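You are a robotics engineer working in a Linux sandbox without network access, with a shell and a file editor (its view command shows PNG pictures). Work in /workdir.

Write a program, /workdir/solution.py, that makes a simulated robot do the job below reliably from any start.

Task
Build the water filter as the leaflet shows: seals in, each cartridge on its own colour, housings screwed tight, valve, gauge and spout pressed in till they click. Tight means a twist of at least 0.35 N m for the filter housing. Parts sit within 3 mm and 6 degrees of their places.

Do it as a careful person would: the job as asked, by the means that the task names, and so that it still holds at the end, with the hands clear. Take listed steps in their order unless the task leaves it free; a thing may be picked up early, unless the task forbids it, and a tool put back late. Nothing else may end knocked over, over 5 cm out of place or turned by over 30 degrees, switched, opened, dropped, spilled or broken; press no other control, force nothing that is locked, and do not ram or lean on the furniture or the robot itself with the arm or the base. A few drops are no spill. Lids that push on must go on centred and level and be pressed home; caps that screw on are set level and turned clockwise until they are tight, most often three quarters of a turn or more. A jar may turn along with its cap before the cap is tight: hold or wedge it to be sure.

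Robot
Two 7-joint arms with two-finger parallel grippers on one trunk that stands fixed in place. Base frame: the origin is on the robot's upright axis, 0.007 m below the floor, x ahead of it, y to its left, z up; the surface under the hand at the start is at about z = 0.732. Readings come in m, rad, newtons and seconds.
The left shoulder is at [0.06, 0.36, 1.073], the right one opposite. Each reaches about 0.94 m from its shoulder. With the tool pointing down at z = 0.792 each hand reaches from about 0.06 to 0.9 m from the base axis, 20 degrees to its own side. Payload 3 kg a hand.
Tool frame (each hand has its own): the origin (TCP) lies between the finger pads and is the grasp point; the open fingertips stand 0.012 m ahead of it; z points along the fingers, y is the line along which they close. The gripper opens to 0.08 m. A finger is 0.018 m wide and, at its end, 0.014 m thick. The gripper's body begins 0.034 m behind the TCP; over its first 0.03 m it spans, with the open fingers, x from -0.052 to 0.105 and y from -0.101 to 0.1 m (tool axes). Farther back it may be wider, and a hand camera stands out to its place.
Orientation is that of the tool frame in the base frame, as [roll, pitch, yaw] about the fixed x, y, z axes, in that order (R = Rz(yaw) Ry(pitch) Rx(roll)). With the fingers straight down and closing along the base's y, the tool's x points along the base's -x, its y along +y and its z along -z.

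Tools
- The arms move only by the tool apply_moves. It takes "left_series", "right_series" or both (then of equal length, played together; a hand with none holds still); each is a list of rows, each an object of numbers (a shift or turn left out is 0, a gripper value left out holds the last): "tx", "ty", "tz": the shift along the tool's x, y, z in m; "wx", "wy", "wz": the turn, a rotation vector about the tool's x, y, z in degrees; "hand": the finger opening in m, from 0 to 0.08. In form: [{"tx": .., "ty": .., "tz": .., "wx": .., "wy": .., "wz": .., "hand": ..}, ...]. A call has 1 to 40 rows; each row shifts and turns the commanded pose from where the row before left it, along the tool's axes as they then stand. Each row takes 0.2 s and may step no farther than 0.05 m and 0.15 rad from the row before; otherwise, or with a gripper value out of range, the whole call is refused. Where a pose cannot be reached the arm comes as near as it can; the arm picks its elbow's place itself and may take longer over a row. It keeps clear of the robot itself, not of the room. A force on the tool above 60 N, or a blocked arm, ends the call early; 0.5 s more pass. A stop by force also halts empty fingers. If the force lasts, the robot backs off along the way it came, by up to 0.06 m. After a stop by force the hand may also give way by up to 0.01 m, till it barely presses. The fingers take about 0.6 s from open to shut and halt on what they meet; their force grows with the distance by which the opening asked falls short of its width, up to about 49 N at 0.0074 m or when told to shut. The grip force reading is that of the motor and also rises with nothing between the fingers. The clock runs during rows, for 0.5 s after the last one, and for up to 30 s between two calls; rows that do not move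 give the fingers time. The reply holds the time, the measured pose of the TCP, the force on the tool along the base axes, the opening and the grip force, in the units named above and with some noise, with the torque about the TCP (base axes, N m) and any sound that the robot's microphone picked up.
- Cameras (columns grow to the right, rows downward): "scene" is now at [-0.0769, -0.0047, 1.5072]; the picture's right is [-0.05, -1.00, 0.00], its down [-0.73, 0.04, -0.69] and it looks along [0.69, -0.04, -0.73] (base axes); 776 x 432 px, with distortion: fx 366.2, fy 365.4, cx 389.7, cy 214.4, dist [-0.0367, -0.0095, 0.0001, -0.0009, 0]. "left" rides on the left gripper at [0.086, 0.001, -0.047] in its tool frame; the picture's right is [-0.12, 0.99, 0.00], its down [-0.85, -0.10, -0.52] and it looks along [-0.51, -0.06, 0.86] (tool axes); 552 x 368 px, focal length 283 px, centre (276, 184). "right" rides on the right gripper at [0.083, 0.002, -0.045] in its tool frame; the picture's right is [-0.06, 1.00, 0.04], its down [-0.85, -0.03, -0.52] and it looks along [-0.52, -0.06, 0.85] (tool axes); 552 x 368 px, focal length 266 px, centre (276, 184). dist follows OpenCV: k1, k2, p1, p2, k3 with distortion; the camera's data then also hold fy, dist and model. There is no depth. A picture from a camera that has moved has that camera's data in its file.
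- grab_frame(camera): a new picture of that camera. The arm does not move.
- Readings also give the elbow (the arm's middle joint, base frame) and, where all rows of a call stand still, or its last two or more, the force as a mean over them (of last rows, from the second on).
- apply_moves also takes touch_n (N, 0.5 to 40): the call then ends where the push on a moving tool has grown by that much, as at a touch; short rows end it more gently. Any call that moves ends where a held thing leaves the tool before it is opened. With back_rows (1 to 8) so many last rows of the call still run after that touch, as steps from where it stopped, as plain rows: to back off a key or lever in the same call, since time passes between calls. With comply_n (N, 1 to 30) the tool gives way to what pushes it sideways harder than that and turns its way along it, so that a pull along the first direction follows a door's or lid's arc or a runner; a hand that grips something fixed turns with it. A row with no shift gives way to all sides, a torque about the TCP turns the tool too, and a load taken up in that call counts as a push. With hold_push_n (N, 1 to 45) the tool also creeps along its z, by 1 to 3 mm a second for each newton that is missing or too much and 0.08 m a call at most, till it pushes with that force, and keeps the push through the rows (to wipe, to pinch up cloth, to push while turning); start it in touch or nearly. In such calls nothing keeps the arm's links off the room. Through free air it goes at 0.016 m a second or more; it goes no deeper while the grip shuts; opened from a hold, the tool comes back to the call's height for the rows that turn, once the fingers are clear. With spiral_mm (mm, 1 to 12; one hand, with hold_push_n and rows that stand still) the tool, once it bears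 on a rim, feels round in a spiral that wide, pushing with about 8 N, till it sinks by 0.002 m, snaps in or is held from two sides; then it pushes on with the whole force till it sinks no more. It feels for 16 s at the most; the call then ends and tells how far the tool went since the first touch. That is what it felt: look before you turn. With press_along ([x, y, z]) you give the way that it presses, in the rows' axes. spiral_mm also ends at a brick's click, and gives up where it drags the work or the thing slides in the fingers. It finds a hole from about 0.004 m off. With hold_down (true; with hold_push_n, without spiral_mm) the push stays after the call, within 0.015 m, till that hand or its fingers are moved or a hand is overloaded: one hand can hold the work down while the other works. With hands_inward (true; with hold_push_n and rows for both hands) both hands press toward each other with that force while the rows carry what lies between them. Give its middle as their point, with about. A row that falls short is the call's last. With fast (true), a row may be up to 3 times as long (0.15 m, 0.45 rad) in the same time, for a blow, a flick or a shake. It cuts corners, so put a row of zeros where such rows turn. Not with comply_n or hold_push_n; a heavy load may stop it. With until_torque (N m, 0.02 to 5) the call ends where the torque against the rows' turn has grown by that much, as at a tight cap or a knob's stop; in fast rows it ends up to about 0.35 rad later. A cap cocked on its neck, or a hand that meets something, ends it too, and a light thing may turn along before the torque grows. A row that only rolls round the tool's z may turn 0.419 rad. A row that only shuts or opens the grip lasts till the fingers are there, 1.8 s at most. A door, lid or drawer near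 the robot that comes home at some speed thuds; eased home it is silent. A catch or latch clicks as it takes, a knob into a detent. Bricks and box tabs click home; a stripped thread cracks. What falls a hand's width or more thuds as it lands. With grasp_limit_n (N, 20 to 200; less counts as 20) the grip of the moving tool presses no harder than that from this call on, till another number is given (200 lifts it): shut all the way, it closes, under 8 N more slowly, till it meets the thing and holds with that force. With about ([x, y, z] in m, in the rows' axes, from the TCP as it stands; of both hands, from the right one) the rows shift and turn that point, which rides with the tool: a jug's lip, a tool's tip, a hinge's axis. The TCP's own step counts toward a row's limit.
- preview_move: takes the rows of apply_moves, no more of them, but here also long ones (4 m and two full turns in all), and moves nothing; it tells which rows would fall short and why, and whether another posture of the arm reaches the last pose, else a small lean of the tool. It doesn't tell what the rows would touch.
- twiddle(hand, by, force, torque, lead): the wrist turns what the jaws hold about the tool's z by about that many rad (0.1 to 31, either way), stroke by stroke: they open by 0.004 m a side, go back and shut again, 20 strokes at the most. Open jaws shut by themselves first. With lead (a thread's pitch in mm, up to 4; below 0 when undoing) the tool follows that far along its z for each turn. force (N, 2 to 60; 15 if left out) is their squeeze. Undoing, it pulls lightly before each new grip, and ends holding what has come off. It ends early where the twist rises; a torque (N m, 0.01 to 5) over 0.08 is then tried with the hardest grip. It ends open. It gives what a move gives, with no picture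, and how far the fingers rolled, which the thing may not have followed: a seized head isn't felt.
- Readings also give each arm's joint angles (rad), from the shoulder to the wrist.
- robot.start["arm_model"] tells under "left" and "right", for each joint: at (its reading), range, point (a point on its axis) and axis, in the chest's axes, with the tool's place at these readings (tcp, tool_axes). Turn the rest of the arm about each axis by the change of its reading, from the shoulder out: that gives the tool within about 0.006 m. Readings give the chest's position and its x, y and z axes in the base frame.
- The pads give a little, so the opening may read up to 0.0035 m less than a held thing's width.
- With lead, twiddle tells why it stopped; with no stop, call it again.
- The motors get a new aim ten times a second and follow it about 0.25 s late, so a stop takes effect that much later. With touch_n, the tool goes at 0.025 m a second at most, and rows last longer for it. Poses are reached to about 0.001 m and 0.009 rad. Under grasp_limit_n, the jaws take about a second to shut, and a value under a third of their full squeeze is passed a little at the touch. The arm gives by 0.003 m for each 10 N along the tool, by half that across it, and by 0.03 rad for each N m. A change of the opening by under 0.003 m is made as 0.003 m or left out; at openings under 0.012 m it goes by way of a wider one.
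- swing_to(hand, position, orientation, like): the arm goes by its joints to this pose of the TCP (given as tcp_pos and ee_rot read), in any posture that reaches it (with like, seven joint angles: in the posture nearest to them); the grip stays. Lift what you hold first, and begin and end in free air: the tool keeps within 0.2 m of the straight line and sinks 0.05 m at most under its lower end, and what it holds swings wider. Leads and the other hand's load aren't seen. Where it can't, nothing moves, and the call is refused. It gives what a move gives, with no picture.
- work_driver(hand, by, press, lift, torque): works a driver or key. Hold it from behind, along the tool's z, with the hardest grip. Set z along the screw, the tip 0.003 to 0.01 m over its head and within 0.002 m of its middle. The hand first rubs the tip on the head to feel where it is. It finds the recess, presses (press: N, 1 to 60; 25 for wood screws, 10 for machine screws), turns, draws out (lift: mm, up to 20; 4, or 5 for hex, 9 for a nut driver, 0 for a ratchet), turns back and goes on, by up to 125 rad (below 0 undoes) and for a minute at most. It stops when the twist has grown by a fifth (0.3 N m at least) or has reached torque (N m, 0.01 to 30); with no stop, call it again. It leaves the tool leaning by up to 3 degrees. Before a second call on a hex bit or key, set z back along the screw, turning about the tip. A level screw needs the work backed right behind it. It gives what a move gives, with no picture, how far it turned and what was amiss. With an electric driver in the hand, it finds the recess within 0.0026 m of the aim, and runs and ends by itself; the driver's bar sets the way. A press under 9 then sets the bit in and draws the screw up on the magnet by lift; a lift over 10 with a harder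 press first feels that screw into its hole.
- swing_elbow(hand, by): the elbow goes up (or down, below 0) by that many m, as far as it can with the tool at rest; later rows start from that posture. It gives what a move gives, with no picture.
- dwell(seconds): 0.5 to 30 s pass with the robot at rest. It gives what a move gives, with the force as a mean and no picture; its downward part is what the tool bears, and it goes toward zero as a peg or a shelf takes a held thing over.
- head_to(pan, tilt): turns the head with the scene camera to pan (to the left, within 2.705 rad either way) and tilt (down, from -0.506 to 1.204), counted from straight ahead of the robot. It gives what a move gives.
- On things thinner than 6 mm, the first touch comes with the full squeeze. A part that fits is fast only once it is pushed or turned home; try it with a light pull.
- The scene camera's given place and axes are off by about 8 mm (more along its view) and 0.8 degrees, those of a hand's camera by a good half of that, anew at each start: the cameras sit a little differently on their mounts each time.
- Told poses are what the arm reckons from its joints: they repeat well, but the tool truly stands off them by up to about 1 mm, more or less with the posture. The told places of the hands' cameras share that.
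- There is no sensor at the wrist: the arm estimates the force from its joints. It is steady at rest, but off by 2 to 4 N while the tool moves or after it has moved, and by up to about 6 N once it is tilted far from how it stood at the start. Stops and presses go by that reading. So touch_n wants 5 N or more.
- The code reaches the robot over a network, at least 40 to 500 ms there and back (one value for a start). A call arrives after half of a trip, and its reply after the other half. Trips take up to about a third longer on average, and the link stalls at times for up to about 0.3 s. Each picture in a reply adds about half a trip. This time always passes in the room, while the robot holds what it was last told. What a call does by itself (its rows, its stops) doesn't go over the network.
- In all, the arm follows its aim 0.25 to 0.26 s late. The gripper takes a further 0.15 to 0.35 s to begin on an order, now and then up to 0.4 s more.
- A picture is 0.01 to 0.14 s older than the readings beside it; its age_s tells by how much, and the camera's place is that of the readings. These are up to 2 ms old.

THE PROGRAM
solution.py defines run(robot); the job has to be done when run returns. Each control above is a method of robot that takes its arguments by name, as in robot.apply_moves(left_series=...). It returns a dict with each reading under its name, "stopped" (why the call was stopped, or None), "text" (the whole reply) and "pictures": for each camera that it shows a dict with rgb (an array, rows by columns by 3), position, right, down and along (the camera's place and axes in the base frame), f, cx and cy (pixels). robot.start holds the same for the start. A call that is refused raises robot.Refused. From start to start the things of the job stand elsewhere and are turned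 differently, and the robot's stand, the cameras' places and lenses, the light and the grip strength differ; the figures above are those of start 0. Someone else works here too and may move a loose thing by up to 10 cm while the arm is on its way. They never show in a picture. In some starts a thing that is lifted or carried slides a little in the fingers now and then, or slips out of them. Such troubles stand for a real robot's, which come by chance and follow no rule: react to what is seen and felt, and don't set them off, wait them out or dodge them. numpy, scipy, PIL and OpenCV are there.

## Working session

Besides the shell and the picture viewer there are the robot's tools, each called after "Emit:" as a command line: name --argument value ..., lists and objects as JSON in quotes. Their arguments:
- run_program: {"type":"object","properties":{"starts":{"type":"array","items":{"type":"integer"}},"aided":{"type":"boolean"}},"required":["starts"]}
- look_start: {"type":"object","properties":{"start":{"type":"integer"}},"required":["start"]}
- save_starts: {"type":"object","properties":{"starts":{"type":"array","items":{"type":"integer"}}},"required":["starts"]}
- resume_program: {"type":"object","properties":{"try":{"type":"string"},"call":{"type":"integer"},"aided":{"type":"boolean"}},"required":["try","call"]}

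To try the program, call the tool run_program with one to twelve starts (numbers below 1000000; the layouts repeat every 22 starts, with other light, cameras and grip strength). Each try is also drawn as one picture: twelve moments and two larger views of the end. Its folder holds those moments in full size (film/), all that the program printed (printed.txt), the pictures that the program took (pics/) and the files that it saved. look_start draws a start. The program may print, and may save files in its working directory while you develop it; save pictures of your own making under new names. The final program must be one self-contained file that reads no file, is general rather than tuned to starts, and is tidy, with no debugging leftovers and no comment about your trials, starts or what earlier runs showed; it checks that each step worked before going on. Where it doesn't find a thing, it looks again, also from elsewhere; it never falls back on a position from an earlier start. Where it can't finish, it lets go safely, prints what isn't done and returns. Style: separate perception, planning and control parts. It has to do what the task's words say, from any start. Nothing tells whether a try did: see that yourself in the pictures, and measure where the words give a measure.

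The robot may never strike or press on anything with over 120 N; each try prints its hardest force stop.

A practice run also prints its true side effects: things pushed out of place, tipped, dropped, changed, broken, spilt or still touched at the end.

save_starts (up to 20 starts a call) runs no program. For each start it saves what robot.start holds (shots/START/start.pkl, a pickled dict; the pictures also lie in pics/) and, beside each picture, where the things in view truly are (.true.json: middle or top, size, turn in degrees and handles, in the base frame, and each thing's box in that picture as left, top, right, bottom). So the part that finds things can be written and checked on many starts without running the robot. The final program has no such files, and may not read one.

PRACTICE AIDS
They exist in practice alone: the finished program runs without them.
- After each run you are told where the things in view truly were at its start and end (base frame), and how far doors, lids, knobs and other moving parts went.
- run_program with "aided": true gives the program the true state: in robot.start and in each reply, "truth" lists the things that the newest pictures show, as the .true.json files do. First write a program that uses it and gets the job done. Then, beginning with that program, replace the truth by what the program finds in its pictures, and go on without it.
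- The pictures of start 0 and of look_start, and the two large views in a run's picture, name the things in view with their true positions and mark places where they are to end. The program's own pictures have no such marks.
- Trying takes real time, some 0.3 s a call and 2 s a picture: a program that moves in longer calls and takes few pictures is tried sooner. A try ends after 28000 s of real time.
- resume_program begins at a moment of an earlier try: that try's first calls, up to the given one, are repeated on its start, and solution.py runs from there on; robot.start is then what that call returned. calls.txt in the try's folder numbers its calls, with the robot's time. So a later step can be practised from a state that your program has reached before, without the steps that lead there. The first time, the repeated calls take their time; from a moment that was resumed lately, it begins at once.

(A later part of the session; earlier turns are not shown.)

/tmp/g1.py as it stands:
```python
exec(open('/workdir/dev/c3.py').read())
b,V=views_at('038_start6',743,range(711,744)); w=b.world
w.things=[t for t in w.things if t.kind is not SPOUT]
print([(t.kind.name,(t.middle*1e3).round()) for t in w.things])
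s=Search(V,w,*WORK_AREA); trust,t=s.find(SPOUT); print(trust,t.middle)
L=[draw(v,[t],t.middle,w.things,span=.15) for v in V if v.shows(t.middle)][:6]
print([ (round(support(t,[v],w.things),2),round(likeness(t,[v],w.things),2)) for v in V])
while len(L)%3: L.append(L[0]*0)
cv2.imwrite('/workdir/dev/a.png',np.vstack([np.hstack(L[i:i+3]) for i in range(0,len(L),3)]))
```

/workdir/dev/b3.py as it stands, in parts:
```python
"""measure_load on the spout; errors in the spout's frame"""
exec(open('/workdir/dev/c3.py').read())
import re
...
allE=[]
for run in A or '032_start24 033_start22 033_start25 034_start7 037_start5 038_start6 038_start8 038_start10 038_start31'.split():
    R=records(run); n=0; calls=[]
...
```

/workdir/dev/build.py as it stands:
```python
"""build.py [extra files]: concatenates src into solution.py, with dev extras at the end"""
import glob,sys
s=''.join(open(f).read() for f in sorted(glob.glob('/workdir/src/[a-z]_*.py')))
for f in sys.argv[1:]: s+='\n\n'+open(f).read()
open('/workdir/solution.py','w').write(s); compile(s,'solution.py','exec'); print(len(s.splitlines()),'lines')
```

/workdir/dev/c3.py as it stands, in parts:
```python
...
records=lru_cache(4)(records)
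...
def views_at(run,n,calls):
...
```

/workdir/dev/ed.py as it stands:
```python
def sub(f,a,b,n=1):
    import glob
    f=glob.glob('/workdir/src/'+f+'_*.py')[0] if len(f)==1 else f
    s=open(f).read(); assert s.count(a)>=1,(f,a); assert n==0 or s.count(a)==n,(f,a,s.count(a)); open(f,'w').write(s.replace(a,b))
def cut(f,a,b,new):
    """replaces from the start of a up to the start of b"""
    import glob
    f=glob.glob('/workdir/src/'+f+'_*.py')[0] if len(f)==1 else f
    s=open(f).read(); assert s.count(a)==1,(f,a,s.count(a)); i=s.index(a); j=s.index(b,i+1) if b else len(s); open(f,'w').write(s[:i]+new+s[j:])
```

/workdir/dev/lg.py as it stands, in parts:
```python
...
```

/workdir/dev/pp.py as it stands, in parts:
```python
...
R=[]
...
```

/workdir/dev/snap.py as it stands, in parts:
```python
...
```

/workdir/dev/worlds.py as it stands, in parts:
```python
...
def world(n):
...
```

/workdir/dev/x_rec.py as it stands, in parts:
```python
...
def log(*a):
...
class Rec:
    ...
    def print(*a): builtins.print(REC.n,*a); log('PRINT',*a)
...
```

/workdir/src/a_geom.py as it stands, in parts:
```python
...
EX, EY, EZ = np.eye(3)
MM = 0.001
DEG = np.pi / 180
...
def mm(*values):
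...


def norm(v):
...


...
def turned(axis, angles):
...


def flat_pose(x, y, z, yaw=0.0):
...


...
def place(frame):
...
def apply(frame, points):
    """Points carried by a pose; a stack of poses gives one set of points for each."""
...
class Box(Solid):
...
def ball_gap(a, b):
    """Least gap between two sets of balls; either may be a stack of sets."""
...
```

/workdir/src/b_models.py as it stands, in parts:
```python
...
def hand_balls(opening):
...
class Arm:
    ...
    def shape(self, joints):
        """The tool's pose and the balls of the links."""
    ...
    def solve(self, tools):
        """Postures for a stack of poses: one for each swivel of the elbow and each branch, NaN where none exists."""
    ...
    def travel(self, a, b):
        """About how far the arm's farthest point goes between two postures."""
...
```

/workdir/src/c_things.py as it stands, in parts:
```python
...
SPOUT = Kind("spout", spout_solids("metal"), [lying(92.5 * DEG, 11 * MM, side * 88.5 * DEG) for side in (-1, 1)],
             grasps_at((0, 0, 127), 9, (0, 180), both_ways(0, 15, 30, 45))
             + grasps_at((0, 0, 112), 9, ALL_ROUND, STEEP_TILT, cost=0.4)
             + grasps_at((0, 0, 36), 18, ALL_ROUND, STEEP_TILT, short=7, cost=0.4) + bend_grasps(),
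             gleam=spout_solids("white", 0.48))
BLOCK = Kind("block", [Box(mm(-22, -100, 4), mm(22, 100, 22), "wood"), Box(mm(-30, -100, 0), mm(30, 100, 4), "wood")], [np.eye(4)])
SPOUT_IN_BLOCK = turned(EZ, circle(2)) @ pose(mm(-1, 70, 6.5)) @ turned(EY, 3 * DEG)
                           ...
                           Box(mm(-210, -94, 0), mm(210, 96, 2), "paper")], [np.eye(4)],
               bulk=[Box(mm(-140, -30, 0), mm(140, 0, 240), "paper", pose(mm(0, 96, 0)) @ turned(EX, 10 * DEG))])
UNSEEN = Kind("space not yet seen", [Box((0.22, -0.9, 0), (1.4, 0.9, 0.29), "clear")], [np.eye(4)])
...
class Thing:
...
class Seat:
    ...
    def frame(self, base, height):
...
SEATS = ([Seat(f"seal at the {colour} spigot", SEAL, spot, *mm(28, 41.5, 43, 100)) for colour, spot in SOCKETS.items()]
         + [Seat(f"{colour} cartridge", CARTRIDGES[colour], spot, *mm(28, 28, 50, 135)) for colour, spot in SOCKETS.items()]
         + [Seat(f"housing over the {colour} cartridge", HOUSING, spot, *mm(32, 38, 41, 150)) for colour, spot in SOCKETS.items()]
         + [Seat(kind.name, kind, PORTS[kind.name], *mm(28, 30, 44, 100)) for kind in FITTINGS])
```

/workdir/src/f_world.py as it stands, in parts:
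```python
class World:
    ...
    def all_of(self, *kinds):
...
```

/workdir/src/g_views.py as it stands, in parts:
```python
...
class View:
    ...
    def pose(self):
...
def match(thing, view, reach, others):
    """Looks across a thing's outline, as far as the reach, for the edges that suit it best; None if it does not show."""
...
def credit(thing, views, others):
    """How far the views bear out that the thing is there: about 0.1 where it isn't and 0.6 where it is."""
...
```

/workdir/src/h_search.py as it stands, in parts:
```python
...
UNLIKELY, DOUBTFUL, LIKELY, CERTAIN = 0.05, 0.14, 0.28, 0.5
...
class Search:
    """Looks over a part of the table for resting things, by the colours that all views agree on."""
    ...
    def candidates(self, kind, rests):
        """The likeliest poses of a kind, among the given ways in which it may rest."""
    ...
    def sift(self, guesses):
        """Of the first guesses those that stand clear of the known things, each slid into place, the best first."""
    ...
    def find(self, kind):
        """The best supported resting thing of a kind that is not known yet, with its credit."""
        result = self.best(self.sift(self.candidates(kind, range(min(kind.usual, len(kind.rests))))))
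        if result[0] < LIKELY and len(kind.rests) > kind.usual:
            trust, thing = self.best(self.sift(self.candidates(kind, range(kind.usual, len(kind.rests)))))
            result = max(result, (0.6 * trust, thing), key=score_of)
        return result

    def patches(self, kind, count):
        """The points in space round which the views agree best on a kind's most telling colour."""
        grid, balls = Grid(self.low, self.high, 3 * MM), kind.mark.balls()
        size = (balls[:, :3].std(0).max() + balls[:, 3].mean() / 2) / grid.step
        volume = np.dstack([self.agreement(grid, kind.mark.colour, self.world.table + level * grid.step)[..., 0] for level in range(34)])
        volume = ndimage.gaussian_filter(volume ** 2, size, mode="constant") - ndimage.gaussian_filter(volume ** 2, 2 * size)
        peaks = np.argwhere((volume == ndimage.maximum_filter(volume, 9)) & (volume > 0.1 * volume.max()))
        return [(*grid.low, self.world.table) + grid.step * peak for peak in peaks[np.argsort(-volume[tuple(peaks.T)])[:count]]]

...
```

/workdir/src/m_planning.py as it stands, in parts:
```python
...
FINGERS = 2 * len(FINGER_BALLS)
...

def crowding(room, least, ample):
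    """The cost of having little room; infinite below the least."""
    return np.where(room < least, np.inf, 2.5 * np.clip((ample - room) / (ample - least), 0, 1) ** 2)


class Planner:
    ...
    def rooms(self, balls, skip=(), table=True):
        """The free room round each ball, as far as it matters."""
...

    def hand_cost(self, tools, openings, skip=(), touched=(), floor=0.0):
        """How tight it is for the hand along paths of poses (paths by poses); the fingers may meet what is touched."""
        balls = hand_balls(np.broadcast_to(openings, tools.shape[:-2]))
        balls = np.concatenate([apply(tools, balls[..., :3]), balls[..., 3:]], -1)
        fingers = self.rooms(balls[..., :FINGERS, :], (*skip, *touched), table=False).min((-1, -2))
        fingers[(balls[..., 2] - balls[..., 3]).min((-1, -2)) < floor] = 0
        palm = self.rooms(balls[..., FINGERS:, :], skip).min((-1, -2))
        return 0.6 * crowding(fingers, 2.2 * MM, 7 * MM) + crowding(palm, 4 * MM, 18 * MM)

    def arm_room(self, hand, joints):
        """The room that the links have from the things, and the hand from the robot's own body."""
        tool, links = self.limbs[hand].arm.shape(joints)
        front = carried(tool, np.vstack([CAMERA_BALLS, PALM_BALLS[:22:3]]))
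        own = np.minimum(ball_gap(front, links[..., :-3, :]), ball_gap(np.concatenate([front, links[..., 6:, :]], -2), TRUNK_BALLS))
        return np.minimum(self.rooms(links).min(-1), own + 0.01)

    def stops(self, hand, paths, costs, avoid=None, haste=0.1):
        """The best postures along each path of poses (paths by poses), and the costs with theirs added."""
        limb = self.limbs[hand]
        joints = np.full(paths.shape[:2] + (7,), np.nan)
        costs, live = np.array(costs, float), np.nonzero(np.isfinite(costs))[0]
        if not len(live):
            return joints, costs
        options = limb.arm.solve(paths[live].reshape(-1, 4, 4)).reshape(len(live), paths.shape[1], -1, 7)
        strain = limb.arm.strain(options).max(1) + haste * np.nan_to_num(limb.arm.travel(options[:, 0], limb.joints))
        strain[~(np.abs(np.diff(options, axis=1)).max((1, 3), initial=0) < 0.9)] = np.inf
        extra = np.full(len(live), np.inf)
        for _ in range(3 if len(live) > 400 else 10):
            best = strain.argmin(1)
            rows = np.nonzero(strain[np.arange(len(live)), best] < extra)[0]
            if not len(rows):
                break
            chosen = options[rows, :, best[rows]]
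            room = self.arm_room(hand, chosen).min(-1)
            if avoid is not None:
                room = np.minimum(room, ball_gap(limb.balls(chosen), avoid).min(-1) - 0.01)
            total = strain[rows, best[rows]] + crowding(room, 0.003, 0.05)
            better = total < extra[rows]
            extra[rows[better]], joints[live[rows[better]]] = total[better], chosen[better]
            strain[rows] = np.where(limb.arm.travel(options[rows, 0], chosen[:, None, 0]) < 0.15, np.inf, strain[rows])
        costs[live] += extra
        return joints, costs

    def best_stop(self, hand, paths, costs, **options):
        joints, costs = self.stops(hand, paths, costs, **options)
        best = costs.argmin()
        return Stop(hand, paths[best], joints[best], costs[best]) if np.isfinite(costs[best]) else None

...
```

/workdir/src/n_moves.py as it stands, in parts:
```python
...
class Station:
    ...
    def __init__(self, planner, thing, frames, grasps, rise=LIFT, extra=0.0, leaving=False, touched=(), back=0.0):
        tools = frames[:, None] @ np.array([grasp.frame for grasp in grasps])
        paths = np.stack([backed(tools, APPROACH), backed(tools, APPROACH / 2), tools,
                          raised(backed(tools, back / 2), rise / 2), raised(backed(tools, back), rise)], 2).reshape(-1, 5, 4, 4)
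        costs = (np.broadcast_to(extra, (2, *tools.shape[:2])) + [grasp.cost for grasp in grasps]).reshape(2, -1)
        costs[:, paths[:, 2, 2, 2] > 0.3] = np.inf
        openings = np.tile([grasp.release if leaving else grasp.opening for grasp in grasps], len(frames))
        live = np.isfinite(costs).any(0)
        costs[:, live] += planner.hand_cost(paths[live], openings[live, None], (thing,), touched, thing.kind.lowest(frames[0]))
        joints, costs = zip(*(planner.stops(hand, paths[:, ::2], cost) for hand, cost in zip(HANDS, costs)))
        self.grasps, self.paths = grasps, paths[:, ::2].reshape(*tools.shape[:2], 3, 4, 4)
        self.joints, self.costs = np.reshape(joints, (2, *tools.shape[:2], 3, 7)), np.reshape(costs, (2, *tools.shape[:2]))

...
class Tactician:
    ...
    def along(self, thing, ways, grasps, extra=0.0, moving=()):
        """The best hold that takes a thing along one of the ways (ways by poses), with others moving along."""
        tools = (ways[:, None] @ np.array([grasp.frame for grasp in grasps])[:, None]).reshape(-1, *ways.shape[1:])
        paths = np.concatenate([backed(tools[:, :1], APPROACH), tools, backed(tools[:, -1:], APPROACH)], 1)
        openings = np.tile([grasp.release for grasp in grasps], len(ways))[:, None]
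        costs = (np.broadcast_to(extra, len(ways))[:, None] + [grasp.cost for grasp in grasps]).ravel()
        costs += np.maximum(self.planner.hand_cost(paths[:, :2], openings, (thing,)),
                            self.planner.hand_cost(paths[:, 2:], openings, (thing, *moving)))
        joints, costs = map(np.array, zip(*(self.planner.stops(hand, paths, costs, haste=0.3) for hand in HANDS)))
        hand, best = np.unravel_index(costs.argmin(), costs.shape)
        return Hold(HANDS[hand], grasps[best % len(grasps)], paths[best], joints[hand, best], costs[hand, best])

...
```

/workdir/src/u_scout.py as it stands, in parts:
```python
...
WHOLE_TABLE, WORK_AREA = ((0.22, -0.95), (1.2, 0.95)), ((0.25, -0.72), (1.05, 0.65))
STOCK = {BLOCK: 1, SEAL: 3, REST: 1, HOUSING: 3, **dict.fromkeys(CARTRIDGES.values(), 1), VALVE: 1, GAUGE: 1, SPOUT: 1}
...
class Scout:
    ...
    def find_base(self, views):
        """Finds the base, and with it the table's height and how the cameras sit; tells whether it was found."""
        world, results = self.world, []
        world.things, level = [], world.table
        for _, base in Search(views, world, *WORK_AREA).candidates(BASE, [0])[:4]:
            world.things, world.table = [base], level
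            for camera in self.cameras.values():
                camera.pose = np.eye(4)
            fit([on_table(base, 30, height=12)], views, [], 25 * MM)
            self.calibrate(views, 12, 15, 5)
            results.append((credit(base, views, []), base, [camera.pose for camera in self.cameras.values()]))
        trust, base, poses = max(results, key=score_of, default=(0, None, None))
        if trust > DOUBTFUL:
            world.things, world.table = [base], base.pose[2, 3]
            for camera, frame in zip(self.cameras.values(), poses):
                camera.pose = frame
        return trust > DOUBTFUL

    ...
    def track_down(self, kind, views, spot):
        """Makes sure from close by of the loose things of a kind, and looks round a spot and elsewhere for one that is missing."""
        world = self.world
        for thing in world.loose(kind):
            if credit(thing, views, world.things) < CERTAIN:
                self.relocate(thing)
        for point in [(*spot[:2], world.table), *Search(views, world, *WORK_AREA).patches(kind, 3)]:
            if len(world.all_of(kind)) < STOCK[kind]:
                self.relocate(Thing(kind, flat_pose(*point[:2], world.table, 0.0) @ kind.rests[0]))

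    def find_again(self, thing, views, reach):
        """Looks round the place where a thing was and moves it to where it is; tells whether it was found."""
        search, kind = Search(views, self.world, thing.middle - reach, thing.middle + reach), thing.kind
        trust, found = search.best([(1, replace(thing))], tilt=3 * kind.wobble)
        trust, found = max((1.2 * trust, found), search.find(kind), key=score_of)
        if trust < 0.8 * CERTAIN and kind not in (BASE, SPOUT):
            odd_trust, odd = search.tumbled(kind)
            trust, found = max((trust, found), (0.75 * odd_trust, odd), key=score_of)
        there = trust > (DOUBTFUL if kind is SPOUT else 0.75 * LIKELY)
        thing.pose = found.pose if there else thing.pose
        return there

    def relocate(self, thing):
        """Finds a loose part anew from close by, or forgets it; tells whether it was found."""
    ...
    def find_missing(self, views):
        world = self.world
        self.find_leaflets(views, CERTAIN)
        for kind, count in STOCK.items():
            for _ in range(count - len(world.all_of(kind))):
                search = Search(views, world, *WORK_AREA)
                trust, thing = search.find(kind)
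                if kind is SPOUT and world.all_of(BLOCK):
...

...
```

```bash
cd /workdir; cat > /tmp/e.py <<'E'
exec(open('/workdir/dev/ed.py').read())
sub('c','''               bulk=[Box(mm(-140, -30, 0), mm(140, 0, 240), "paper", pose(mm(0, 96, 0)) @ turned(EX, 10 * DEG))])''',
'''               bulk=[Box(mm(-140, -30, 0), mm(140, 0, 240), "paper", pose(mm(0, 96, 0)) @ turned(EX, 10 * DEG)),
                     Box(mm(-210, -94, 0), mm(210, 96, 12), "paper")])''')
sub('h','''        """The best supported resting thing of a kind that is not known yet, with its credit."""
''','''        """The best supported resting thing of a kind that is not known yet, with its credit."""
        for block in self.world.all_of(BLOCK) if kind is SPOUT else ():
            trust, standing = self.best([(1, Thing(SPOUT, frame)) for frame in block.pose @ SPOUT_IN_BLOCK], tilt=3)
            if 2 * trust > DOUBTFUL:
                return 2 * trust, standing
''')
cut('u','''                search = Search(views, world, *WORK_AREA)
                trust, thing = search.find(kind)''','''                if trust > DOUBTFUL:
                    world.things.append(thing)''','''                trust, thing = Search(views, world, *WORK_AREA).find(kind)
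''')
cut('m','''    def hand_cost(self''','''    def arm_room''','''    def hand_cost(self, tools, openings, skip=(), touched=(), floor=0.0):
        """How tight it is for the hand along paths of poses (paths by poses); the fingers may meet what is touched."""
        costs = np.zeros(len(tools))
        for batch in batches(np.arange(len(tools))):
            balls = hand_balls(np.broadcast_to(openings[batch, None], tools[batch].shape[:-2]))
            balls = np.concatenate([apply(tools[batch], balls[..., :3]), balls[..., 3:]], -1)
            fingers = self.rooms(balls[..., :FINGERS, :], (*skip, *touched), table=False).min((-1, -2))
            fingers[(balls[..., 2] - balls[..., 3]).min((-1, -2)) < floor] = 0
            palm = self.rooms(balls[..., FINGERS:, :], skip).min((-1, -2))
            costs[batch] = 0.6 * crowding(fingers, 2.2 * MM, 7 * MM) + crowding(palm, 4 * MM, 18 * MM)
        return costs

''')
cut('m','''    def stops(self''','''    def best_stop''','''    def postures(self, hand, paths, rounds, avoid=None, haste=0.1):
        """The best postures along each path of poses (paths by poses) and their costs; each round tries one more."""
        limb = self.limbs[hand]
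        options = limb.arm.solve(paths.reshape(-1, 4, 4)).reshape(*paths.shape[:2], -1, 7)
        strain = limb.arm.strain(options).max(1) + haste * np.nan_to_num(limb.arm.travel(options[:, 0], limb.joints))
        strain[~(np.abs(np.diff(options, axis=1)).max((1, 3), initial=0) < 0.9)] = np.inf
        joints, costs = np.full(paths.shape[:2] + (7,), np.nan), np.full(len(paths), np.inf)
        for _ in range(rounds):
            best = strain.argmin(1)
            rows = np.nonzero(strain.min(1) < costs)[0]
            if not len(rows):
                break
            chosen = options[rows, :, best[rows]]
            room = self.arm_room(hand, chosen).min(-1)
            if avoid is not None:
                room = np.minimum(room, ball_gap(limb.balls(chosen), avoid).min(-1) - 0.01)
            total = strain[rows, best[rows]] + crowding(room, 0.003, 0.05)
            better = total < costs[rows]
            costs[rows[better]], joints[rows[better]] = total[better], chosen[better]
            strain[rows] = np.where(limb.arm.travel(options[rows, 0], chosen[:, None, 0]) < 0.15, np.inf, strain[rows])
        return joints, costs

    def stops(self, hand, paths, costs, **options):
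        """The best postures along the paths whose costs are finite, and the costs with theirs added."""
        joints = np.full(paths.shape[:2] + (7,), np.nan)
        costs, live = np.array(costs, float), np.nonzero(np.isfinite(costs))[0]
        for batch in batches(live):
            joints[batch], extra = self.postures(hand, paths[batch], 3 if len(live) > 400 else 10, **options)
            costs[batch] += extra
        return joints, costs

''')
sub('m','''def crowding(room''','''def batches(indices, size=500):
    return [indices[start:start + size] for start in range(0, len(indices), size)]


def crowding(room''')
sub('n','openings[live, None], (thing,)','openings[live], (thing,)')
sub('n','''for grasp in grasps], len(ways))[:, None]
        costs = (np''','''for grasp in grasps], len(ways))
        costs = (np''')
E
python /tmp/e.py; grep -n "hand_cost" src/*.py dev/*.py; cat dev/q1.py; cd dev; (OMP_NUM_THREADS=1 /usr/bin/time -v python q1.py 19 2>&1 | grep -v "^\s" ; ) & (OMP_NUM_THREADS=1 python /tmp/g1.py | tail -2); wait
```

```text
src/m_planning.py:79:    def hand_cost(self, tools, openings, skip=(), touched=(), floor=0.0):
src/n_moves.py:32:        costs[:, live] += planner.hand_cost(paths[live], openings[live], (thing,), touched, thing.kind.lowest(frames[0]))
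src/n_moves.py:133:        costs += np.maximum(self.planner.hand_cost(paths[:, :2], openings, (thing,)),
src/n_moves.py:134:                            self.planner.hand_cost(paths[:, 2:], openings, (thing, *moving)))
dev/q6.py:8:    hc=P.hand_cost(paths,op[:,None],(t,),(),t.kind.lowest(frames[0]))
from worlds import *
for n in map(int,sys.argv[1:]):
    w,P=world(n); T=Tactician(P); out=[]; t0=time.time(); done=[]
    for i,seat in enumerate(SEATS):
        seats=[s for s in SEATS[i:] if s.kind in (FITTINGS if i>8 else (HOUSING,))]
        if i in(0,9,10,11): out.append('H%.1f'%T.hardship(w.base.pose[None],seats)[0])
        h=T.drag(done[6] if i>6 else w.base,seats)
        if h:
          f=h.tools[-2]@inverse(h.tools[1])@w.base.pose; g=gap(f,w.base.pose); w.move_base(f); out.append('DRAG%d %.0f/%.0f c%.1f ->%.1f'%(i,g[0]*1e3,g[1]/DEG,h.cost,T.hardship(f[None],seats)[0]))
        ts=[t for t in w.all_of(seat.kind) if t not in done]
        for t in sorted(ts,key=lambda t:-T.taking(t).costs.min()) if seat.kind is HOUSING else ts:
            h,D=T.pick(t,seat,0)
            if h: break
        s=f"{seat.kind.name[:2]}:"+(f"{h.hand[0]}{np.degrees(h.grasp.tilt):.0f}/{(D or h).cost:.1f}" if h else f"X")+'D'*bool(D)
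        t.pose=seat.frame(w.base,seat.home); done.append(t); w.mount(t)
        if t.kind is HOUSING:
            try: h,ang=T.stroke(t,-4.3,[g for g in t.kind.grasps if g.tilt<.01]); s+=f"[{-ang:.1f}/{h.cost:.1f}]" if h.cost>1.1 else ''
            except Failure: s+='[X]'
        if t.kind in FITTINGS or t.kind is HOUSING or not h or h.cost>1.5: out.append(s)
    print(n,' '.join(out),'t%.0f'%(time.time()-t0),flush=True)
bash: line 518: /usr/bin/time: No such file or directory
0.27449398202746206 [0.91 0.31 0.72]
[(np.float64(0.0), np.float64(0.95)), (np.float64(0.0), np.float64(0.95)), (np.float64(0.0), np.float64(0.95)), (np.float64(0.0), np.float64(0.95)), (np.float64(0.0), np.float64(0.95)), (np.float64(0.31), np.float64(0.64)), (np.float64(0.39), np.float64(0.92)), (np.float64(0.0), np.float64(0.95)), (np.float64(0.0), np.float64(0.95)), (np.float64(0.0), np.float64(0.95)), (np.float64(0.18), np.float64(0.89)), (np.float64(0.3), np.float64(0.81)), (np.float64(0.0), np.float64(0.95))]
```

```bash
cd /workdir; cat > /tmp/e.py <<'E'
exec(open('/workdir/dev/ed.py').read())
cut('h','''        for block in self.world.all_of(BLOCK) if kind is SPOUT else ():''','''        result = self.best(self.sift(self.candidates(kind, range(min''','')
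sub('h','''    def patches(self''','''    def in_block(self):
        """The spout as it stands in its block, with its credit, which counts double since chrome shows faintly."""
        frames = [frame for block in self.world.all_of(BLOCK) for frame in block.pose @ SPOUT_IN_BLOCK]
        trust, spout = self.best([(1, Thing(SPOUT, frame)) for frame in frames], tilt=3)
        return 2 * trust, spout

    def patches(self''')
sub('u','''                trust, thing = Search(views, world, *WORK_AREA).find(kind)
''','''                search = Search(views, world, *WORK_AREA)
                trust, thing = search.in_block() if kind is SPOUT else search.find(kind)
''')
sub('u','''        trust, found = max((1.2 * trust, found), search.find(kind), key=score_of)
''','''        if kind is not SPOUT or trust < DOUBTFUL:
            trust, found = max((1.2 * trust, found), search.find(kind), key=score_of)
''')
cut('u','''        for point in [(*spot[:2], world.table), *Search''','''    def find_again''','''        if len(world.all_of(kind)) < STOCK[kind]:
            guess = Search(views, world, spot - 0.25, spot + 0.25).find(kind)[1]
            for point in [spot, *([guess.middle] if guess else []), *Search(views, world, *WORK_AREA).patches(kind, 3)]:
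                if len(world.all_of(kind)) < STOCK[kind]:
                    self.relocate(Thing(kind, flat_pose(*point[:2], world.table, 0.0) @ kind.rests[0]))

''')
E
python /tmp/e.py; cat >> dev/q1.py <<'E'
import resource; print('peak MB',resource.getrusage(resource.RUSAGE_SELF).ru_maxrss/1024)
E
sed -i 's/op\[:,None\]/op/' dev/q6.py
cd dev; (OMP_NUM_THREADS=1 python q1.py 19 2>&1 ) & 
cat > /tmp/g2.py <<'E'
exec(open('/workdir/dev/c3.py').read())
for a,n in ((711,743),(773,804),(826,854)):
    b,V=views_at('038_start6',n,range(a,n+1)); w=b.world
    w.things=[t for t in w.things if t.kind is not SPOUT]; spot=place(SEATS[-1].frame(w.base,.1))
    s=Search(V,w,spot-.25,spot+.25); trust,t=s.find(SPOUT); print(spot,trust,t and t.middle*1e3, s.in_block()[0])
E
OMP_NUM_THREADS=1 python /tmp/g2.py; wait
```

```text
[ 0.55 -0.2   0.82] 0.2962296756072656 [ 630.2  -250.69  724.96] 0.006795114018945975
[ 0.55 -0.2   0.82] 0.23944944400339022 [ 627.37 -250.7   724.96] 0.016678438560797156
[ 0.55 -0.2   0.82] 0.31203009134892146 [ 628.3  -250.92  724.96] 0.031564736220341304
19 H0.0 ho:l66/1.7 ho:l66/5.6D ho:l42/0.8 Hinf DRAG9 47/109 c4.5 ->2.2 va:l66/6.3 H0.7 ga:l66/3.6 H0.3 sp:r0/0.9 t168
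peak MB 312.09765625
```

```bash
cd /workdir; python dev/build.py dev/x_rec.py; for r in 6 8 10 13 19 31; do echo "== $r"; python dev/lg.py 038_start$r 0 2000 160 'PRINT' | head -12; done; echo; python dev/lg.py 038_start6 258 275 230; echo; python dev/lg.py 038_start8 100 114 230
```

```text
2739 lines
== 6
271 PRINT housing over the black cartridge: the fingers met something on their way to the housing
710 PRINT spout: the spout is not where it was
772 PRINT spout: no spout can be taken
825 PRINT spout: no spout can be taken
883 PRINT spout: no spout can be seen
941 PRINT spout: no spout can be taken
988 PRINT spout: the spout is not where it was
1040 PRINT spout: the spout is not where it was
1086 PRINT spout: the spout is not where it was
1086 PRINT Stopped: the spout could not be fitted.
1087 PRINT Not done: spout.
1087 PRINT real 2546 cpu 470
== 8
111 PRINT seal at the orange spigot: the fingers met something on their way to the seal
356 PRINT housing over the white cartridge: the housing slipped out of the fingers
491 PRINT housing over the orange cartridge: the housing slipped out of the fingers
915 PRINT The water filter is built.
915 PRINT real 2100 cpu 323
== 10
366 PRINT housing over the orange cartridge: no housing can be seen
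665 PRINT spout: the spout stands askew
700 PRINT The water filter is built.
700 PRINT real 1673 cpu 214
== 13
192 PRINT white cartridge: the white cartridge is not where it was
241 PRINT white cartridge: the white cartridge is not where it was
291 PRINT white cartridge: the white cartridge is not where it was
341 PRINT white cartridge: the white cartridge is not where it was
392 PRINT white cartridge: the white cartridge is not where it was
442 PRINT white cartridge: the white cartridge is not where it was
492 PRINT white cartridge: the white cartridge is not where it was
542 PRINT white cartridge: the white cartridge is not where it was
542 PRINT Stopped: the white cartridge could not be fitted.
544 PRINT Not done: white cartridge, orange cartridge, housing over the black cartridge, housing over the white cartridge, housing over the orange cartridge, valve,
544 PRINT real 1509 cpu 425
== 19
== 31
207 PRINT orange cartridge: the orange cartridge slipped out of the fingers
760 PRINT The water filter is built.
760 PRINT real 2089 cpu 275

258 l rows12 {8.0} p[643.5 -115.9 876.5] F[-1.5 -.10 -2.3] T[0.02 0. 0.2 ] w55.4 ["stopped in row 10 (left hand): F changed by as much as was asked; the commanded pose now lies on the row's line, as far along as the tool got"]
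259 l rows7 {8.0} p[643.4 -115.0 876.4] F[-2.1 -.30 -3.4] T[-0.04 -0.17 0.24] w55.4 ["stopped in row 4 (left hand): F changed by as much as was asked; the commanded pose now lies on the row's line, as far along as the tool got"]
260 l grip 66 p[643.5 -115.0 876.4] F[-2.1 -.30 -4.1] T[-0.09 -0.2 0.22] w65.5
261 l rows2 p[585.9 -96.7 877.7] F[-.80 -1.2 -3.7] T[-0.26 -0.36 0.24] w65.5
261 stroke -4.30 of -4.30 right tilt 0 w58 cost 0.1
262 r grip 66 p[716.4 -200.8 895.0] F[-1.5 -.60 .10] T[-0.19 -0.09 -0.13] w66.0
263 l swing p[587.4 -95.9 999.2] F[-.30 .00 -3.4] T[-0.09 -0.21 0.03] w65.5 q[ 0.71 0.38 0.11 2.09 -2.52 0.99 -0.42]
264 l swing p[570.7 416.5 1196.8] F[.30 1.7 -3.9] T[ 0.31 -0.04 0.2 ] w65.5 q[ 0.36 -0.3 -0.14 2.35 -1.41 1.25 -0.31]
265 l swing p[299.6 499.9 1157.8] F[.10 .90 -.30] T[-0.01 0.02 0.4 ] w65.5 q[-0.03 -0.99 -0.34 2.61 -0.29 1.5 -0.21]
266 r swing p[714.0 -181.8 980.1] F[-.90 -.30 -1.6] T[-0.07 0.08 -0.12] w66.0 q[ 0.13 0.51 0.05 1.59 0.4 1.12 -2.73]
267 r swing p[645.8 -116.0 935.2] F[.50 -.90 -.50] T[-0.09 0.17 -0.08] w66.0 q[ 0.18 0.42 0.23 1.87 -0.12 0.86 -2.89]
268 pic right
268 refresh base moved [.17 -.24 .00] 0.0deg sup 0.66 like 0.63 TE [.16 .67 .65] yaw -108.0 tilt 0
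269 l swing p[644.2 57.0 881.7] F[.80 .90 -.10] T[0.02 0. 0.18] w65.5 q[-0.21 0.65 0.62 1.92 0.77 0.62 -1.97]
270 r rows2 {8.0} p[646.0 -116.3 892.8] F[.70 -.40 .30] T[-0.08 0.47 0.13] w66.0 ["stopped in row 2 (right hand): F changed by as much as was asked; the commanded pose now lies on the row's line, as far along as the tool got"]
271 r rows1 {8.0} p[646.3 -116.3 892.3] F[.50 -1.2 .60] T[0.03 0.23 0.05] w66.0 ["stopped in row 1 (right hand): F changed by as much as was asked; the commanded pose now lies on the row's line, as far along as the tool got"]
271 PRINT housing over the black cartridge: the fingers met something on their way to the housing
272 r grip 72 p[646.3 -116.3 892.3] F[.50 -.90 -.90] T[0.09 0.25 0.04] w72.0
273 r rows2 p[645.5 -116.9 952.2] F[-.10 .10 -2.2] T[-0.26 0.01 0.07] w72.0
274 l swing p[299.5 500.2 1158.2] F[-.20 -.40 -.60] T[ 0. -0.07 0.25] w65.5 q[-0.26 -0.94 -0.19 2.61 -0.15 1.46 -1.55]
275 r swing p[677.6 -114.0 952.1] F[-.10 .90 -1.8] T[-0.28 -0.06 0.08] w72.0 q[ 0.16 0.39 0.25 1.95 -0.48 0.58 -2.3 ]

100 r rows11 {25} p[694.2 -252.3 775.7] F[-5.4 -1.2 16.9] T[-0.18 0.43 0.17] w21.8
101 r rows13 p[693.9 -252.5 793.8] F[2.2 .20 .50] T[-0.19 0.33 0.12] w21.4
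102 r rows11 {25} p[694.0 -252.5 775.8] F[-6.0 -.80 18.3] T[-0.13 0.52 0.12] w22.3
103 r rows3 p[693.5 -252.7 852.9] F[2.7 .20 -.50] T[-0.13 0.37 0.1 ] w21.4
104 pic right
105 r swing p[702.5 -276.1 847.9] F[1.9 -.90 1.0] T[0.04 0.42 0.1 ] w21.4 q[-0.19 0.62 0.3 1.82 0.1 0.74 1.47]
106 pic right
106 refresh base moved [-.03 .17 .00] 0.0deg sup 0.70 like 0.86 TE [.12 -.85 .45] yaw 87.0 tilt 0
106 refresh seal moved [1.1 -.60 -.65] 0.3deg sup 0.77 like 0.87 [-86.7 20.9 27.4] r[-.13 -.27 -45.0] TE [.20 -1.2 .35] yaw -63.0 tilt 0
106 ===== seal at the orange spigot
106 pick ['right tilt 0 w6 cost 0.1', None]
107 r grip 16 p[702.5 -276.2 847.8] F[2.7 -1.5 .80] T[-0.05 0.37 0.16] w15.5
108 r swing p[639.5 -226.8 818.6] F[1.1 .30 .20] T[0. 0.16 0.12] w15.5 q[ 0.13 0.53 0.1 2.05 -0.09 0.57 1.51]
109 pic right
109 refresh seal moved [2.8 .98 .00] 0.0deg sup 0.71 like 0.88 TE [-.10 -1.3 -.30] yaw -155.0 tilt 0
110 r rows2 {8.0} p[643.0 -226.4 772.0] F[1.4 -1.1 .70] T[-0.01 0.16 0.14] w15.5 ["stopped in row 2 (right hand): F changed by as much as was asked; the commanded pose now lies on the row's line, as far along as the tool got"]
111 r rows1 {8.0} p[643.0 -226.4 771.9] F[1.3 -.70 .20] T[-0.01 0.13 0.16] w15.5 ["stopped in row 1 (right hand): F changed by as much as was asked; the commanded pose now lies on the row's line, as far along as the tool got"]
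111 PRINT seal at the orange spigot: the fingers met something on their way to the seal
112 r grip 22 p[641.8 -226.1 771.9] F[1.6 -.80 .00] T[0.06 0.2 0.12] w21.4
113 r rows2 p[640.9 -226.0 832.1] F[1.7 -.10 .60] T[-0.17 0.31 0.18] w21.4
114 l swing p[563.3 290.3 1114.9] F[1.5 .30 1.7] T[ 0.11 0.1 -0.03] w80.0 q[ 0.01 -0.15 0.03 2.15 0.34 1.16 -0.59]
```

```bash
cd /workdir; python dev/lg.py 038_start6 275 320 200 'in_seat|stroke|rows|grip' | head -12; python dev/lg.py 038_start6 250 258 260 'load'; echo; python dev/lg.py 038_start8 114 165 200 'in_seat|pick|rows|grip|refresh|reloc' | head -24; python dev/pp.py 038_start8 1 2 109 116 118 120; ls runs/038_start8 runs/038_start8/film | head -30
```

```text
305 in_seat 0.27 [-.75 20.7 36.9] r[-3.2 .23 .02] TE [4.7 -1.5 -1.9] yaw 62.0 tilt 9
305 stroke -4.30 of -4.30 right tilt 0 w58 cost 0.1
306 r grip 66 p[571.7 -215.9 1043.6] F[.40 -1.8 -2.7] T[-0.1 0.51 -0.2 ] w66.0
310 r rows2 {8.0} p[647.1 -116.8 891.7] F[-.90 -.50 -1.3] T[0.04 0.03 0.08] w66.0 ["stopped in row 2 (right hand): F changed by as much as was asked; the commanded pose now lies on the row's line, as 
311 r rows1 {8.0} p[644.5 -116.3 874.5] F[.10 -.20 -1.3] T[-0.06 0.21 -0.03] w66.0
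312 r grip 0 p[644.4 -116.3 874.5] F[.00 -.10 -1.3] T[-0.06 0.22 -0.03] w55.9
313 r rows1 p[644.5 -116.3 874.5] F[-2.1 -1.1 4.4] T[-0.09 0.3 -0.04] w55.9
314 r rows9 {'until_torque': 0.7} p[646.6 -116.4 872.7] F[7.0 .90 -1.5] T[-0.47 0.02 -0.05] w55.9
315 r grip 66 p[646.6 -116.4 872.7] F[-.40 .60 -1.6] T[-0.26 0.15 -0.03] w65.8
316 r rows1 p[644.8 -116.2 873.1] F[.80 -.50 -.60] T[-0.17 0.35 0.07] w65.8
317 r rows9 p[645.2 -116.1 873.0] F[.70 .30 -1.1] T[-0.13 0.21 0.08] w65.8
318 r grip 0 p[645.1 -116.2 873.1] F[-.60 -.50 -1.2] T[0.08 0.05 0.06] w56.4
254 load slid [-1.3 .15 .17] r[-.02 1.8 -1.2] in base [2.1 26.5 149.2] r[2.2 .61 -90.0] sup [.53 .41 .72 .00] d [.20 .22] TE [-1.9 1.9 2.7] yaw 67.0 tilt 0 | base 0.5 0.65] yaw -108.0 tilt 0
257 load slid [1.4 -.45 -.77] r[.02 -.43 .14] in base [-.01 21.3 47.6] r[-.10 -.22 -90.0] sup [.58 .40 .72 .00] d [.24 .22] TE [-1.1 .85 1.3] yaw 67.0 tilt 2 | base 0.44 0.65] yaw -108.0 tilt 0

150 refresh base moved [-.00 -.00 .00] 0.0deg sup 0.74 like 0.78 TE [-.29 -.73 .45] yaw 87.0 tilt 0
150 in_seat 0.00 [85.3 21.5 37.0] r[1.6 -1.3 .00] TE [-5.1 -86.9 -9.4] yaw 122.0 tilt 0
150 pick ['right tilt 0 w6 cost 0.2', None]
151 r grip 16 p[399.0 -224.7 1067.6] F[3.3 1.3 .70] T[-0.36 0.31 0.15] w16.6
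153 refresh seal moved [-.40 -.31 .00] 0.0deg sup 0.62 like 0.91 TE [.12 -.69 -.30] yaw -155.0 tilt 0
154 r rows2 {8.0} p[626.7 -259.3 757.7] F[.40 -.40 3.4] T[0.01 0.41 0.14] w16.6
155 r grip 0 p[627.0 -259.4 757.9] F[1.3 -.70 4.2] T[-0.12 0.4 0.16] w6.3
156 r rows5 p[626.3 -259.4 828.0] F[2.0 .30 .20] T[-0.14 0.25 0.22] w6.3
161 refresh base moved [-.37 .02 .00] 0.0deg sup 0.75 like 0.74 TE [.07 -.75 .45] yaw 87.0 tilt 0
162 r rows3 {12.0} p[692.9 -104.2 792.2] F[1.0 .10 1.5] T[-0.07 0.2 0.14] w6.3
164 refresh base moved [-.03 -.01 .00] 0.1deg sup 0.74 like 0.52 TE [.11 -.74 .45] yaw 87.0 tilt 0
165 r rows2 {12.0} p[693.7 -103.5 792.4] F[1.0 .20 1.1] T[-0.09 0.12 0.14] w6.3
runs/038_start8:
calls.txt
film
film.png
log.txt
pics
printed.txt
rec.pkl
solution.py
states.pkl

runs/038_start8/film:
00_0s.png
01_35s.png
02_108s.png
03_184s.png
04_262s.png
05_386s.png
06_593s.png
07_834s.png
08_1106s.png
09_1294s.png
10_1515s.png
11_1760s.png
```

View /workdir/dev/a.png

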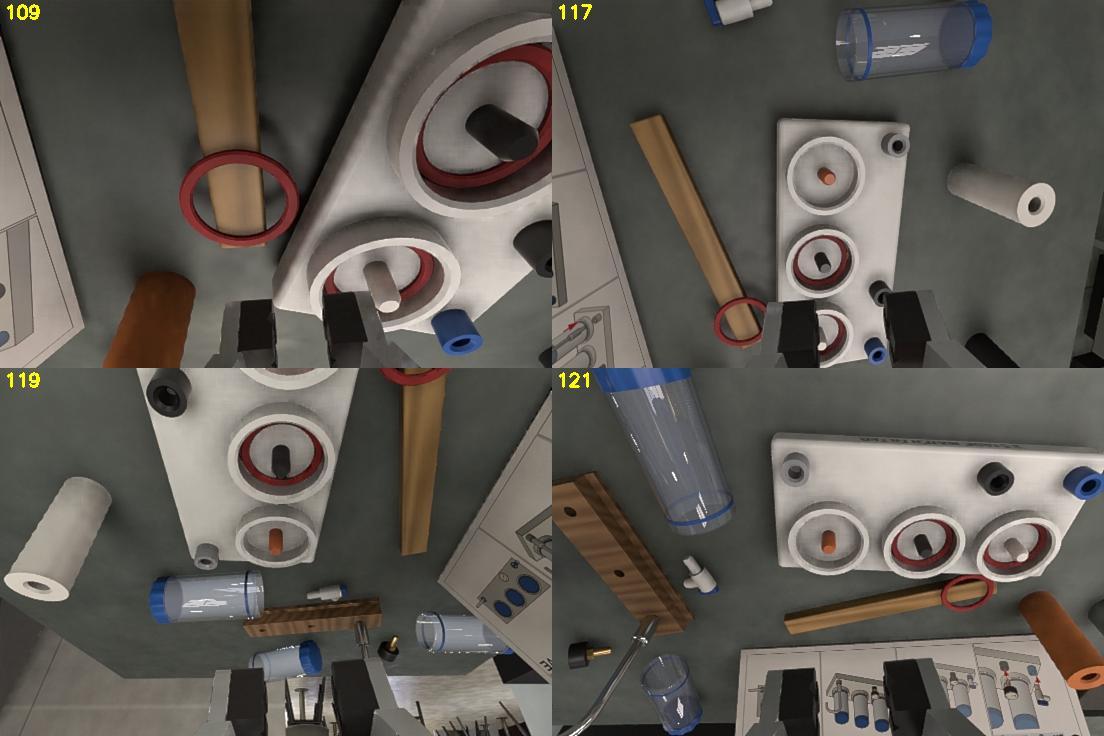

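```bash
cd /workdir; cat > /tmp/g3.py <<'E'
exec(open('/workdir/dev/c3.py').read())
import re
for run in ['038_start6','038_start8','038_start10','038_start31','037_start5','034_start7','033_start22','033_start25']:
    R=records(run); n=0; out=[]
    L=open(f'/workdir/runs/{run}/log.txt').read().split('\n'); want=False
    for l in L:
        m=re.match(r'(\d+) ',l)
        if m: n=int(m[1])
        if 'of -4.30' in l: want=True
        if want and m and ' pic ' in l:
            want=False; T=R[n][2]['truth']; p=list(R[n][2]['pictures'].values())[0]['position']
            hs=[t for t in T if 'housing' in t['name'] and 'centre' in t]
            rr=next(r[2] for r in R[n::-1] if r[0]!='grab_frame' and not isinstance(r[2],str)); p=np.array(rr[R[n][1]['camera']+'_tcp_pos'])
            t=min(hs,key=lambda t:norm((t['centre']-p)[:2])); out.append((n,t.get('tilt'),round(1e3*norm((t['centre']-p)[:2]),1)))
    print(run,[(a,b,float(c)) for a,b,c in out])
E
OMP_NUM_THREADS=1 python /tmp/g3.py;  python dev/lg.py 038_start8 340 357 230; python dev/lg.py 038_start8 478 492 230
```

```text
038_start6 [(268, 9, 7.5), (308, 9, 7.2), (383, 0, 1.9), (456, 0, 1.8)]
038_start8 [(290, 0, 1.0), (440, 0, 1.7), (563, 0, 0.1)]
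038_start10 [(258, 0, 0.4), (324, 0, 0.4), (437, 0, 0.8)]
038_start31 [(292, 0, 1.9), (374, 0, 2.3), (442, 0, 1.5), (521, 0, 0.9)]
037_start5 [(380, 0, 1.2), (452, 0, 2.0), (527, 0, 1.0)]
034_start7 [(625, 0, 2.7), (756, 0, 1.1), (826, 0, 0.4), (902, 0, 1.2)]
033_start22 [(282, 0, 1.1), (343, 0, 0.4), (411, 0, 1.1)]
033_start25 [(268, 0, 2.5), (331, 0, 1.4), (393, 0, 0.8)]
340 l swing p[589.3 104.5 1010.1] F[2.1 1.5 .40] T[ 0. -0.08 -0.05] w55.9 q[ 0.22 0.07 0.23 2.26 -0.07 0.49 -1.23]
341 l swing p[460.8 168.7 885.5] F[3.1 -.10 1.6] T[0.15 0.19 0.08] w55.9 q[ 0.23 0.02 0.21 2.66 -0.08 0.35 -0.75]
342 l swing p[436.6 173.8 835.4] F[1.6 .60 2.9] T[0.04 0.16 0.07] w55.9 q[ 0.23 0.14 0.21 2.66 -0.08 0.35 -0.75]
343 l rows2 {12.0} p[436.0 173.1 774.2] F[1.3 2.4 .70] T[-0.25 0.01 0.05] w55.9
344 l rows5 {8.0} p[436.4 172.9 767.3] F[.60 2.9 .90] T[-0.28 -0.19 0.1 ] w55.9 ["stopped in row 5 (left hand): F changed by as much as was asked; the commanded pose now lies on the row's line, as far along as the tool got"]
345 l rows2 {8.0} p[436.1 173.1 767.1] F[.90 2.4 .80] T[-0.25 -0.12 0.09] w55.9 ["stopped in row 2 (left hand): F changed by as much as was asked; the commanded pose now lies on the row's line, as far along as the tool got"]
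346 l grip 65 p[436.2 173.0 767.1] F[.70 2.6 1.6] T[-0.26 -0.13 0.09] w65.7
347 l rows2 p[435.8 173.1 827.1] F[.80 -.10 -.60] T[-0.02 0.01 -0.04] w65.7
347 pick ['left tilt 66 w57 cost 0.8', 'left tilt 66 w57 cost 6.9']
348 l grip 79 p[435.9 172.8 827.1] F[.70 .00 -.40] T[-0.03 -0.01 -0.04] w79.8
349 l swing p[435.9 173.5 877.2] F[.00 1.2 -.50] T[-0.15 -0.15 0.1 ] w79.8 q[ 0.2 0.01 0.26 2.66 0. 0.48 -0.81]
350 l swing p[597.1 188.2 987.9] F[-.30 .70 1.2] T[-0.09 -0.18 -0.02] w79.8 q[ 0.11 0.03 0.16 2.43 -0.51 0.23 -1.12]
351 l swing p[663.7 248.3 891.1] F[1.0 .60 1.2] T[ 0.07 0.05 -0.02] w79.8 q[ 0.35 0.38 -0.24 2.21 -0.91 0.12 -1.51]
352 l swing p[639.6 257.9 819.9] F[.60 .30 .80] T[-0.1 0.04 -0.05] w79.8 q[ 0.39 0.5 -0.27 2.21 -0.88 0.11 -1.53]
353 pic left
353 refresh housing moved [.45 -1.1 .00] 0.1deg sup 0.46 like 0.48 TE [-1.6 -.89 -1.0] yaw -58.0 tilt 90
354 l rows2 {8.0} p[662.8 265.5 765.7] F[3.1 .40 .40] T[-0.09 0.21 0.02] w79.8
355 l grip 0 p[662.9 265.7 765.8] F[3.0 .20 .20] T[-0.05 0.13 0. ] w57.1
356 l rows5 p[663.1 266.2 836.5] F[.30 -.70 -.20] T[-0.01 -0.26 0. ] w47.0 ['stopped in row 5 (left hand): the held thing left the tool; the commanded pose is now the measured one']
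356 PRINT housing over the white cartridge: the housing slipped out of the fingers
357 l rows2 p[639.2 257.7 890.6] F[.50 .50 1.4] T[0.07 0.1 0.14] w0.0
478 pic left
478 refresh base moved [-.00 -.20 .00] 0.0deg sup 0.81 like 0.87 TE [-.01 -.83 .45] yaw 87.0 tilt 0
479 r grip 66 p[693.0 -250.9 881.3] F[1.5 .10 .40] T[-0.29 0.4 0.21] w66.6
480 r rows2 p[693.0 -251.1 940.8] F[1.1 .10 .40] T[-0.26 0.1 0.02] w66.6
481 pic right
482 r swing p[702.7 -275.2 977.0] F[2.5 .10 1.2] T[-0.26 0.35 0.08] w66.6 q[0.07 0.41 0.01 1.77 0.29 1.01 1.4 ]
483 pic right
483 refresh base moved [-.13 .41 .00] 0.2deg sup 0.81 like 0.81 TE [.12 -1.2 .45] yaw 87.0 tilt 0
483 refresh housing moved [-.36 .67 -2.5] 0.6deg sup 0.54 like 0.95 [-86.4 21.5 29.5] r[-.30 .52 15.1] TE [-.15 -1.7 2.3] yaw -159.0 tilt 0
483 ===== housing over the orange cartridge
483 pick ['left tilt 66 w58 cost 1.7', None]
484 l grip 80 p[621.1 -90.2 895.6] F[.40 .60 .50] T[ 0.18 -0.02 0.15] w79.8
485 l swing p[638.0 -91.3 965.3] F[1.4 1.8 1.0] T[ 0.11 0.03 -0.1 ] w79.8 q[ 0.02 0.64 0.74 1.95 0.4 -0.08 -1.16]
486 l swing p[786.5 368.0 949.6] F[2.9 .80 .70] T[0.02 0.11 0.11] w79.8 q[ 0.15 0.54 -0.1 1.96 0.49 -0.11 -2.33]
487 l swing p[622.7 255.2 814.9] F[2.3 1.6 2.2] T[-0.08 0.33 0.09] w79.8 q[ 0.52 0.53 -0.32 2.39 -0.07 -0.23 -2.19]
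488 pic left
488 refresh housing moved [-1.1 -1.0 .00] 0.1deg sup 0.37 like 0.60 TE [.25 .43 -.00] yaw -58.0 tilt 90
489 l rows2 {8.0} p[649.9 254.5 761.5] F[1.2 .70 5.0] T[0.03 0.29 0.11] w79.8
490 l grip 0 p[649.9 254.5 761.5] F[1.0 .50 5.0] T[0.07 0.26 0.11] w56.1
491 l rows5 p[649.2 255.1 831.7] F[2.2 2.0 3.3] T[-0.14 0.19 -0.02] w10.5 ['stopped in row 5 (left hand): the held thing left the tool; the commanded pose is now the measured one']
491 PRINT housing over the orange cartridge: the housing slipped out of the fingers
492 l rows2 p[620.3 254.1 884.1] F[.30 1.2 .70] T[ 0.02 -0.19 -0.01] w0.0
```

```bash
cd /workdir; for r in runs/03[2-8]*; do [ -f $r/log.txt ] && python dev/lg.py $(basename $r) 0 2000 420 'spiral|=====' | grep -B1 spiral | grep -v '^--' | sed "s/^/$(basename $r | sed s/start//) /; s/{'hold_push_n.*'spiral_mm': 3.0}//" | cut -c1-380; done | head -60
```

```text
033_23 637 ===== valve
033_23 664 r rows3  p[433.6 14.4 781.0] F[1.4 4.8 -.90] T[-0.16 0.25 0.09] w31.9 ['the right tool went since the first touch: [-0.0009, -0.0056, -0.0171]', 'stopped in row 3 (right hand): it sank and bears again, or is held from two sides; the commanded pose is now the measured one']
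033_25 430 ===== valve
033_25 462 r rows3  p[630.1 -165.8 799.7] F[-2.9 2.6 4.1] T[0.04 0.19 0.56] w31.7 ['the right tool went since the first touch: [-0.0022, 0.0008, -0.0132]', 'stopped in row 3 (right hand): it sank and bears again, or is held from two sides; the commanded pose is now the measured one']
034_7 573 ===== housing over the black cartridge
034_7 617 l rows3  p[679.9 -161.3 885.6] F[-4.3 1.6 -4.2] T[-0.4 -0.65 0.15] w55.8 ['the left tool went since the first touch: [-0.003, -0.0007, -0.003]', 'stopped in row 3 (left hand): it sank and bears again, or is held from two sides; the commanded pose is now the measured one']
037_5 619 ===== valve
037_5 708 l rows3  p[653.4 131.5 796.5] F[-2.7 .30 2.7] T[ 0.02 -0.11 0.15] w32.1 ['the left tool went since the first touch: [-0.0018, 0.0018, -0.0142]', 'stopped in row 3 (left hand): it sank and bears again, or is held from two sides; the commanded pose is now the measured one']
038_6 660 ===== spout
038_6 696 r rows3  p[545.3 -202.7 886.1] F[-1.5 -.40 4.7] T[-0.24 0.26 0.09] w9.1 ['the right tool went since the first touch: [0.0001, 0.0027, -0.0004]']
```

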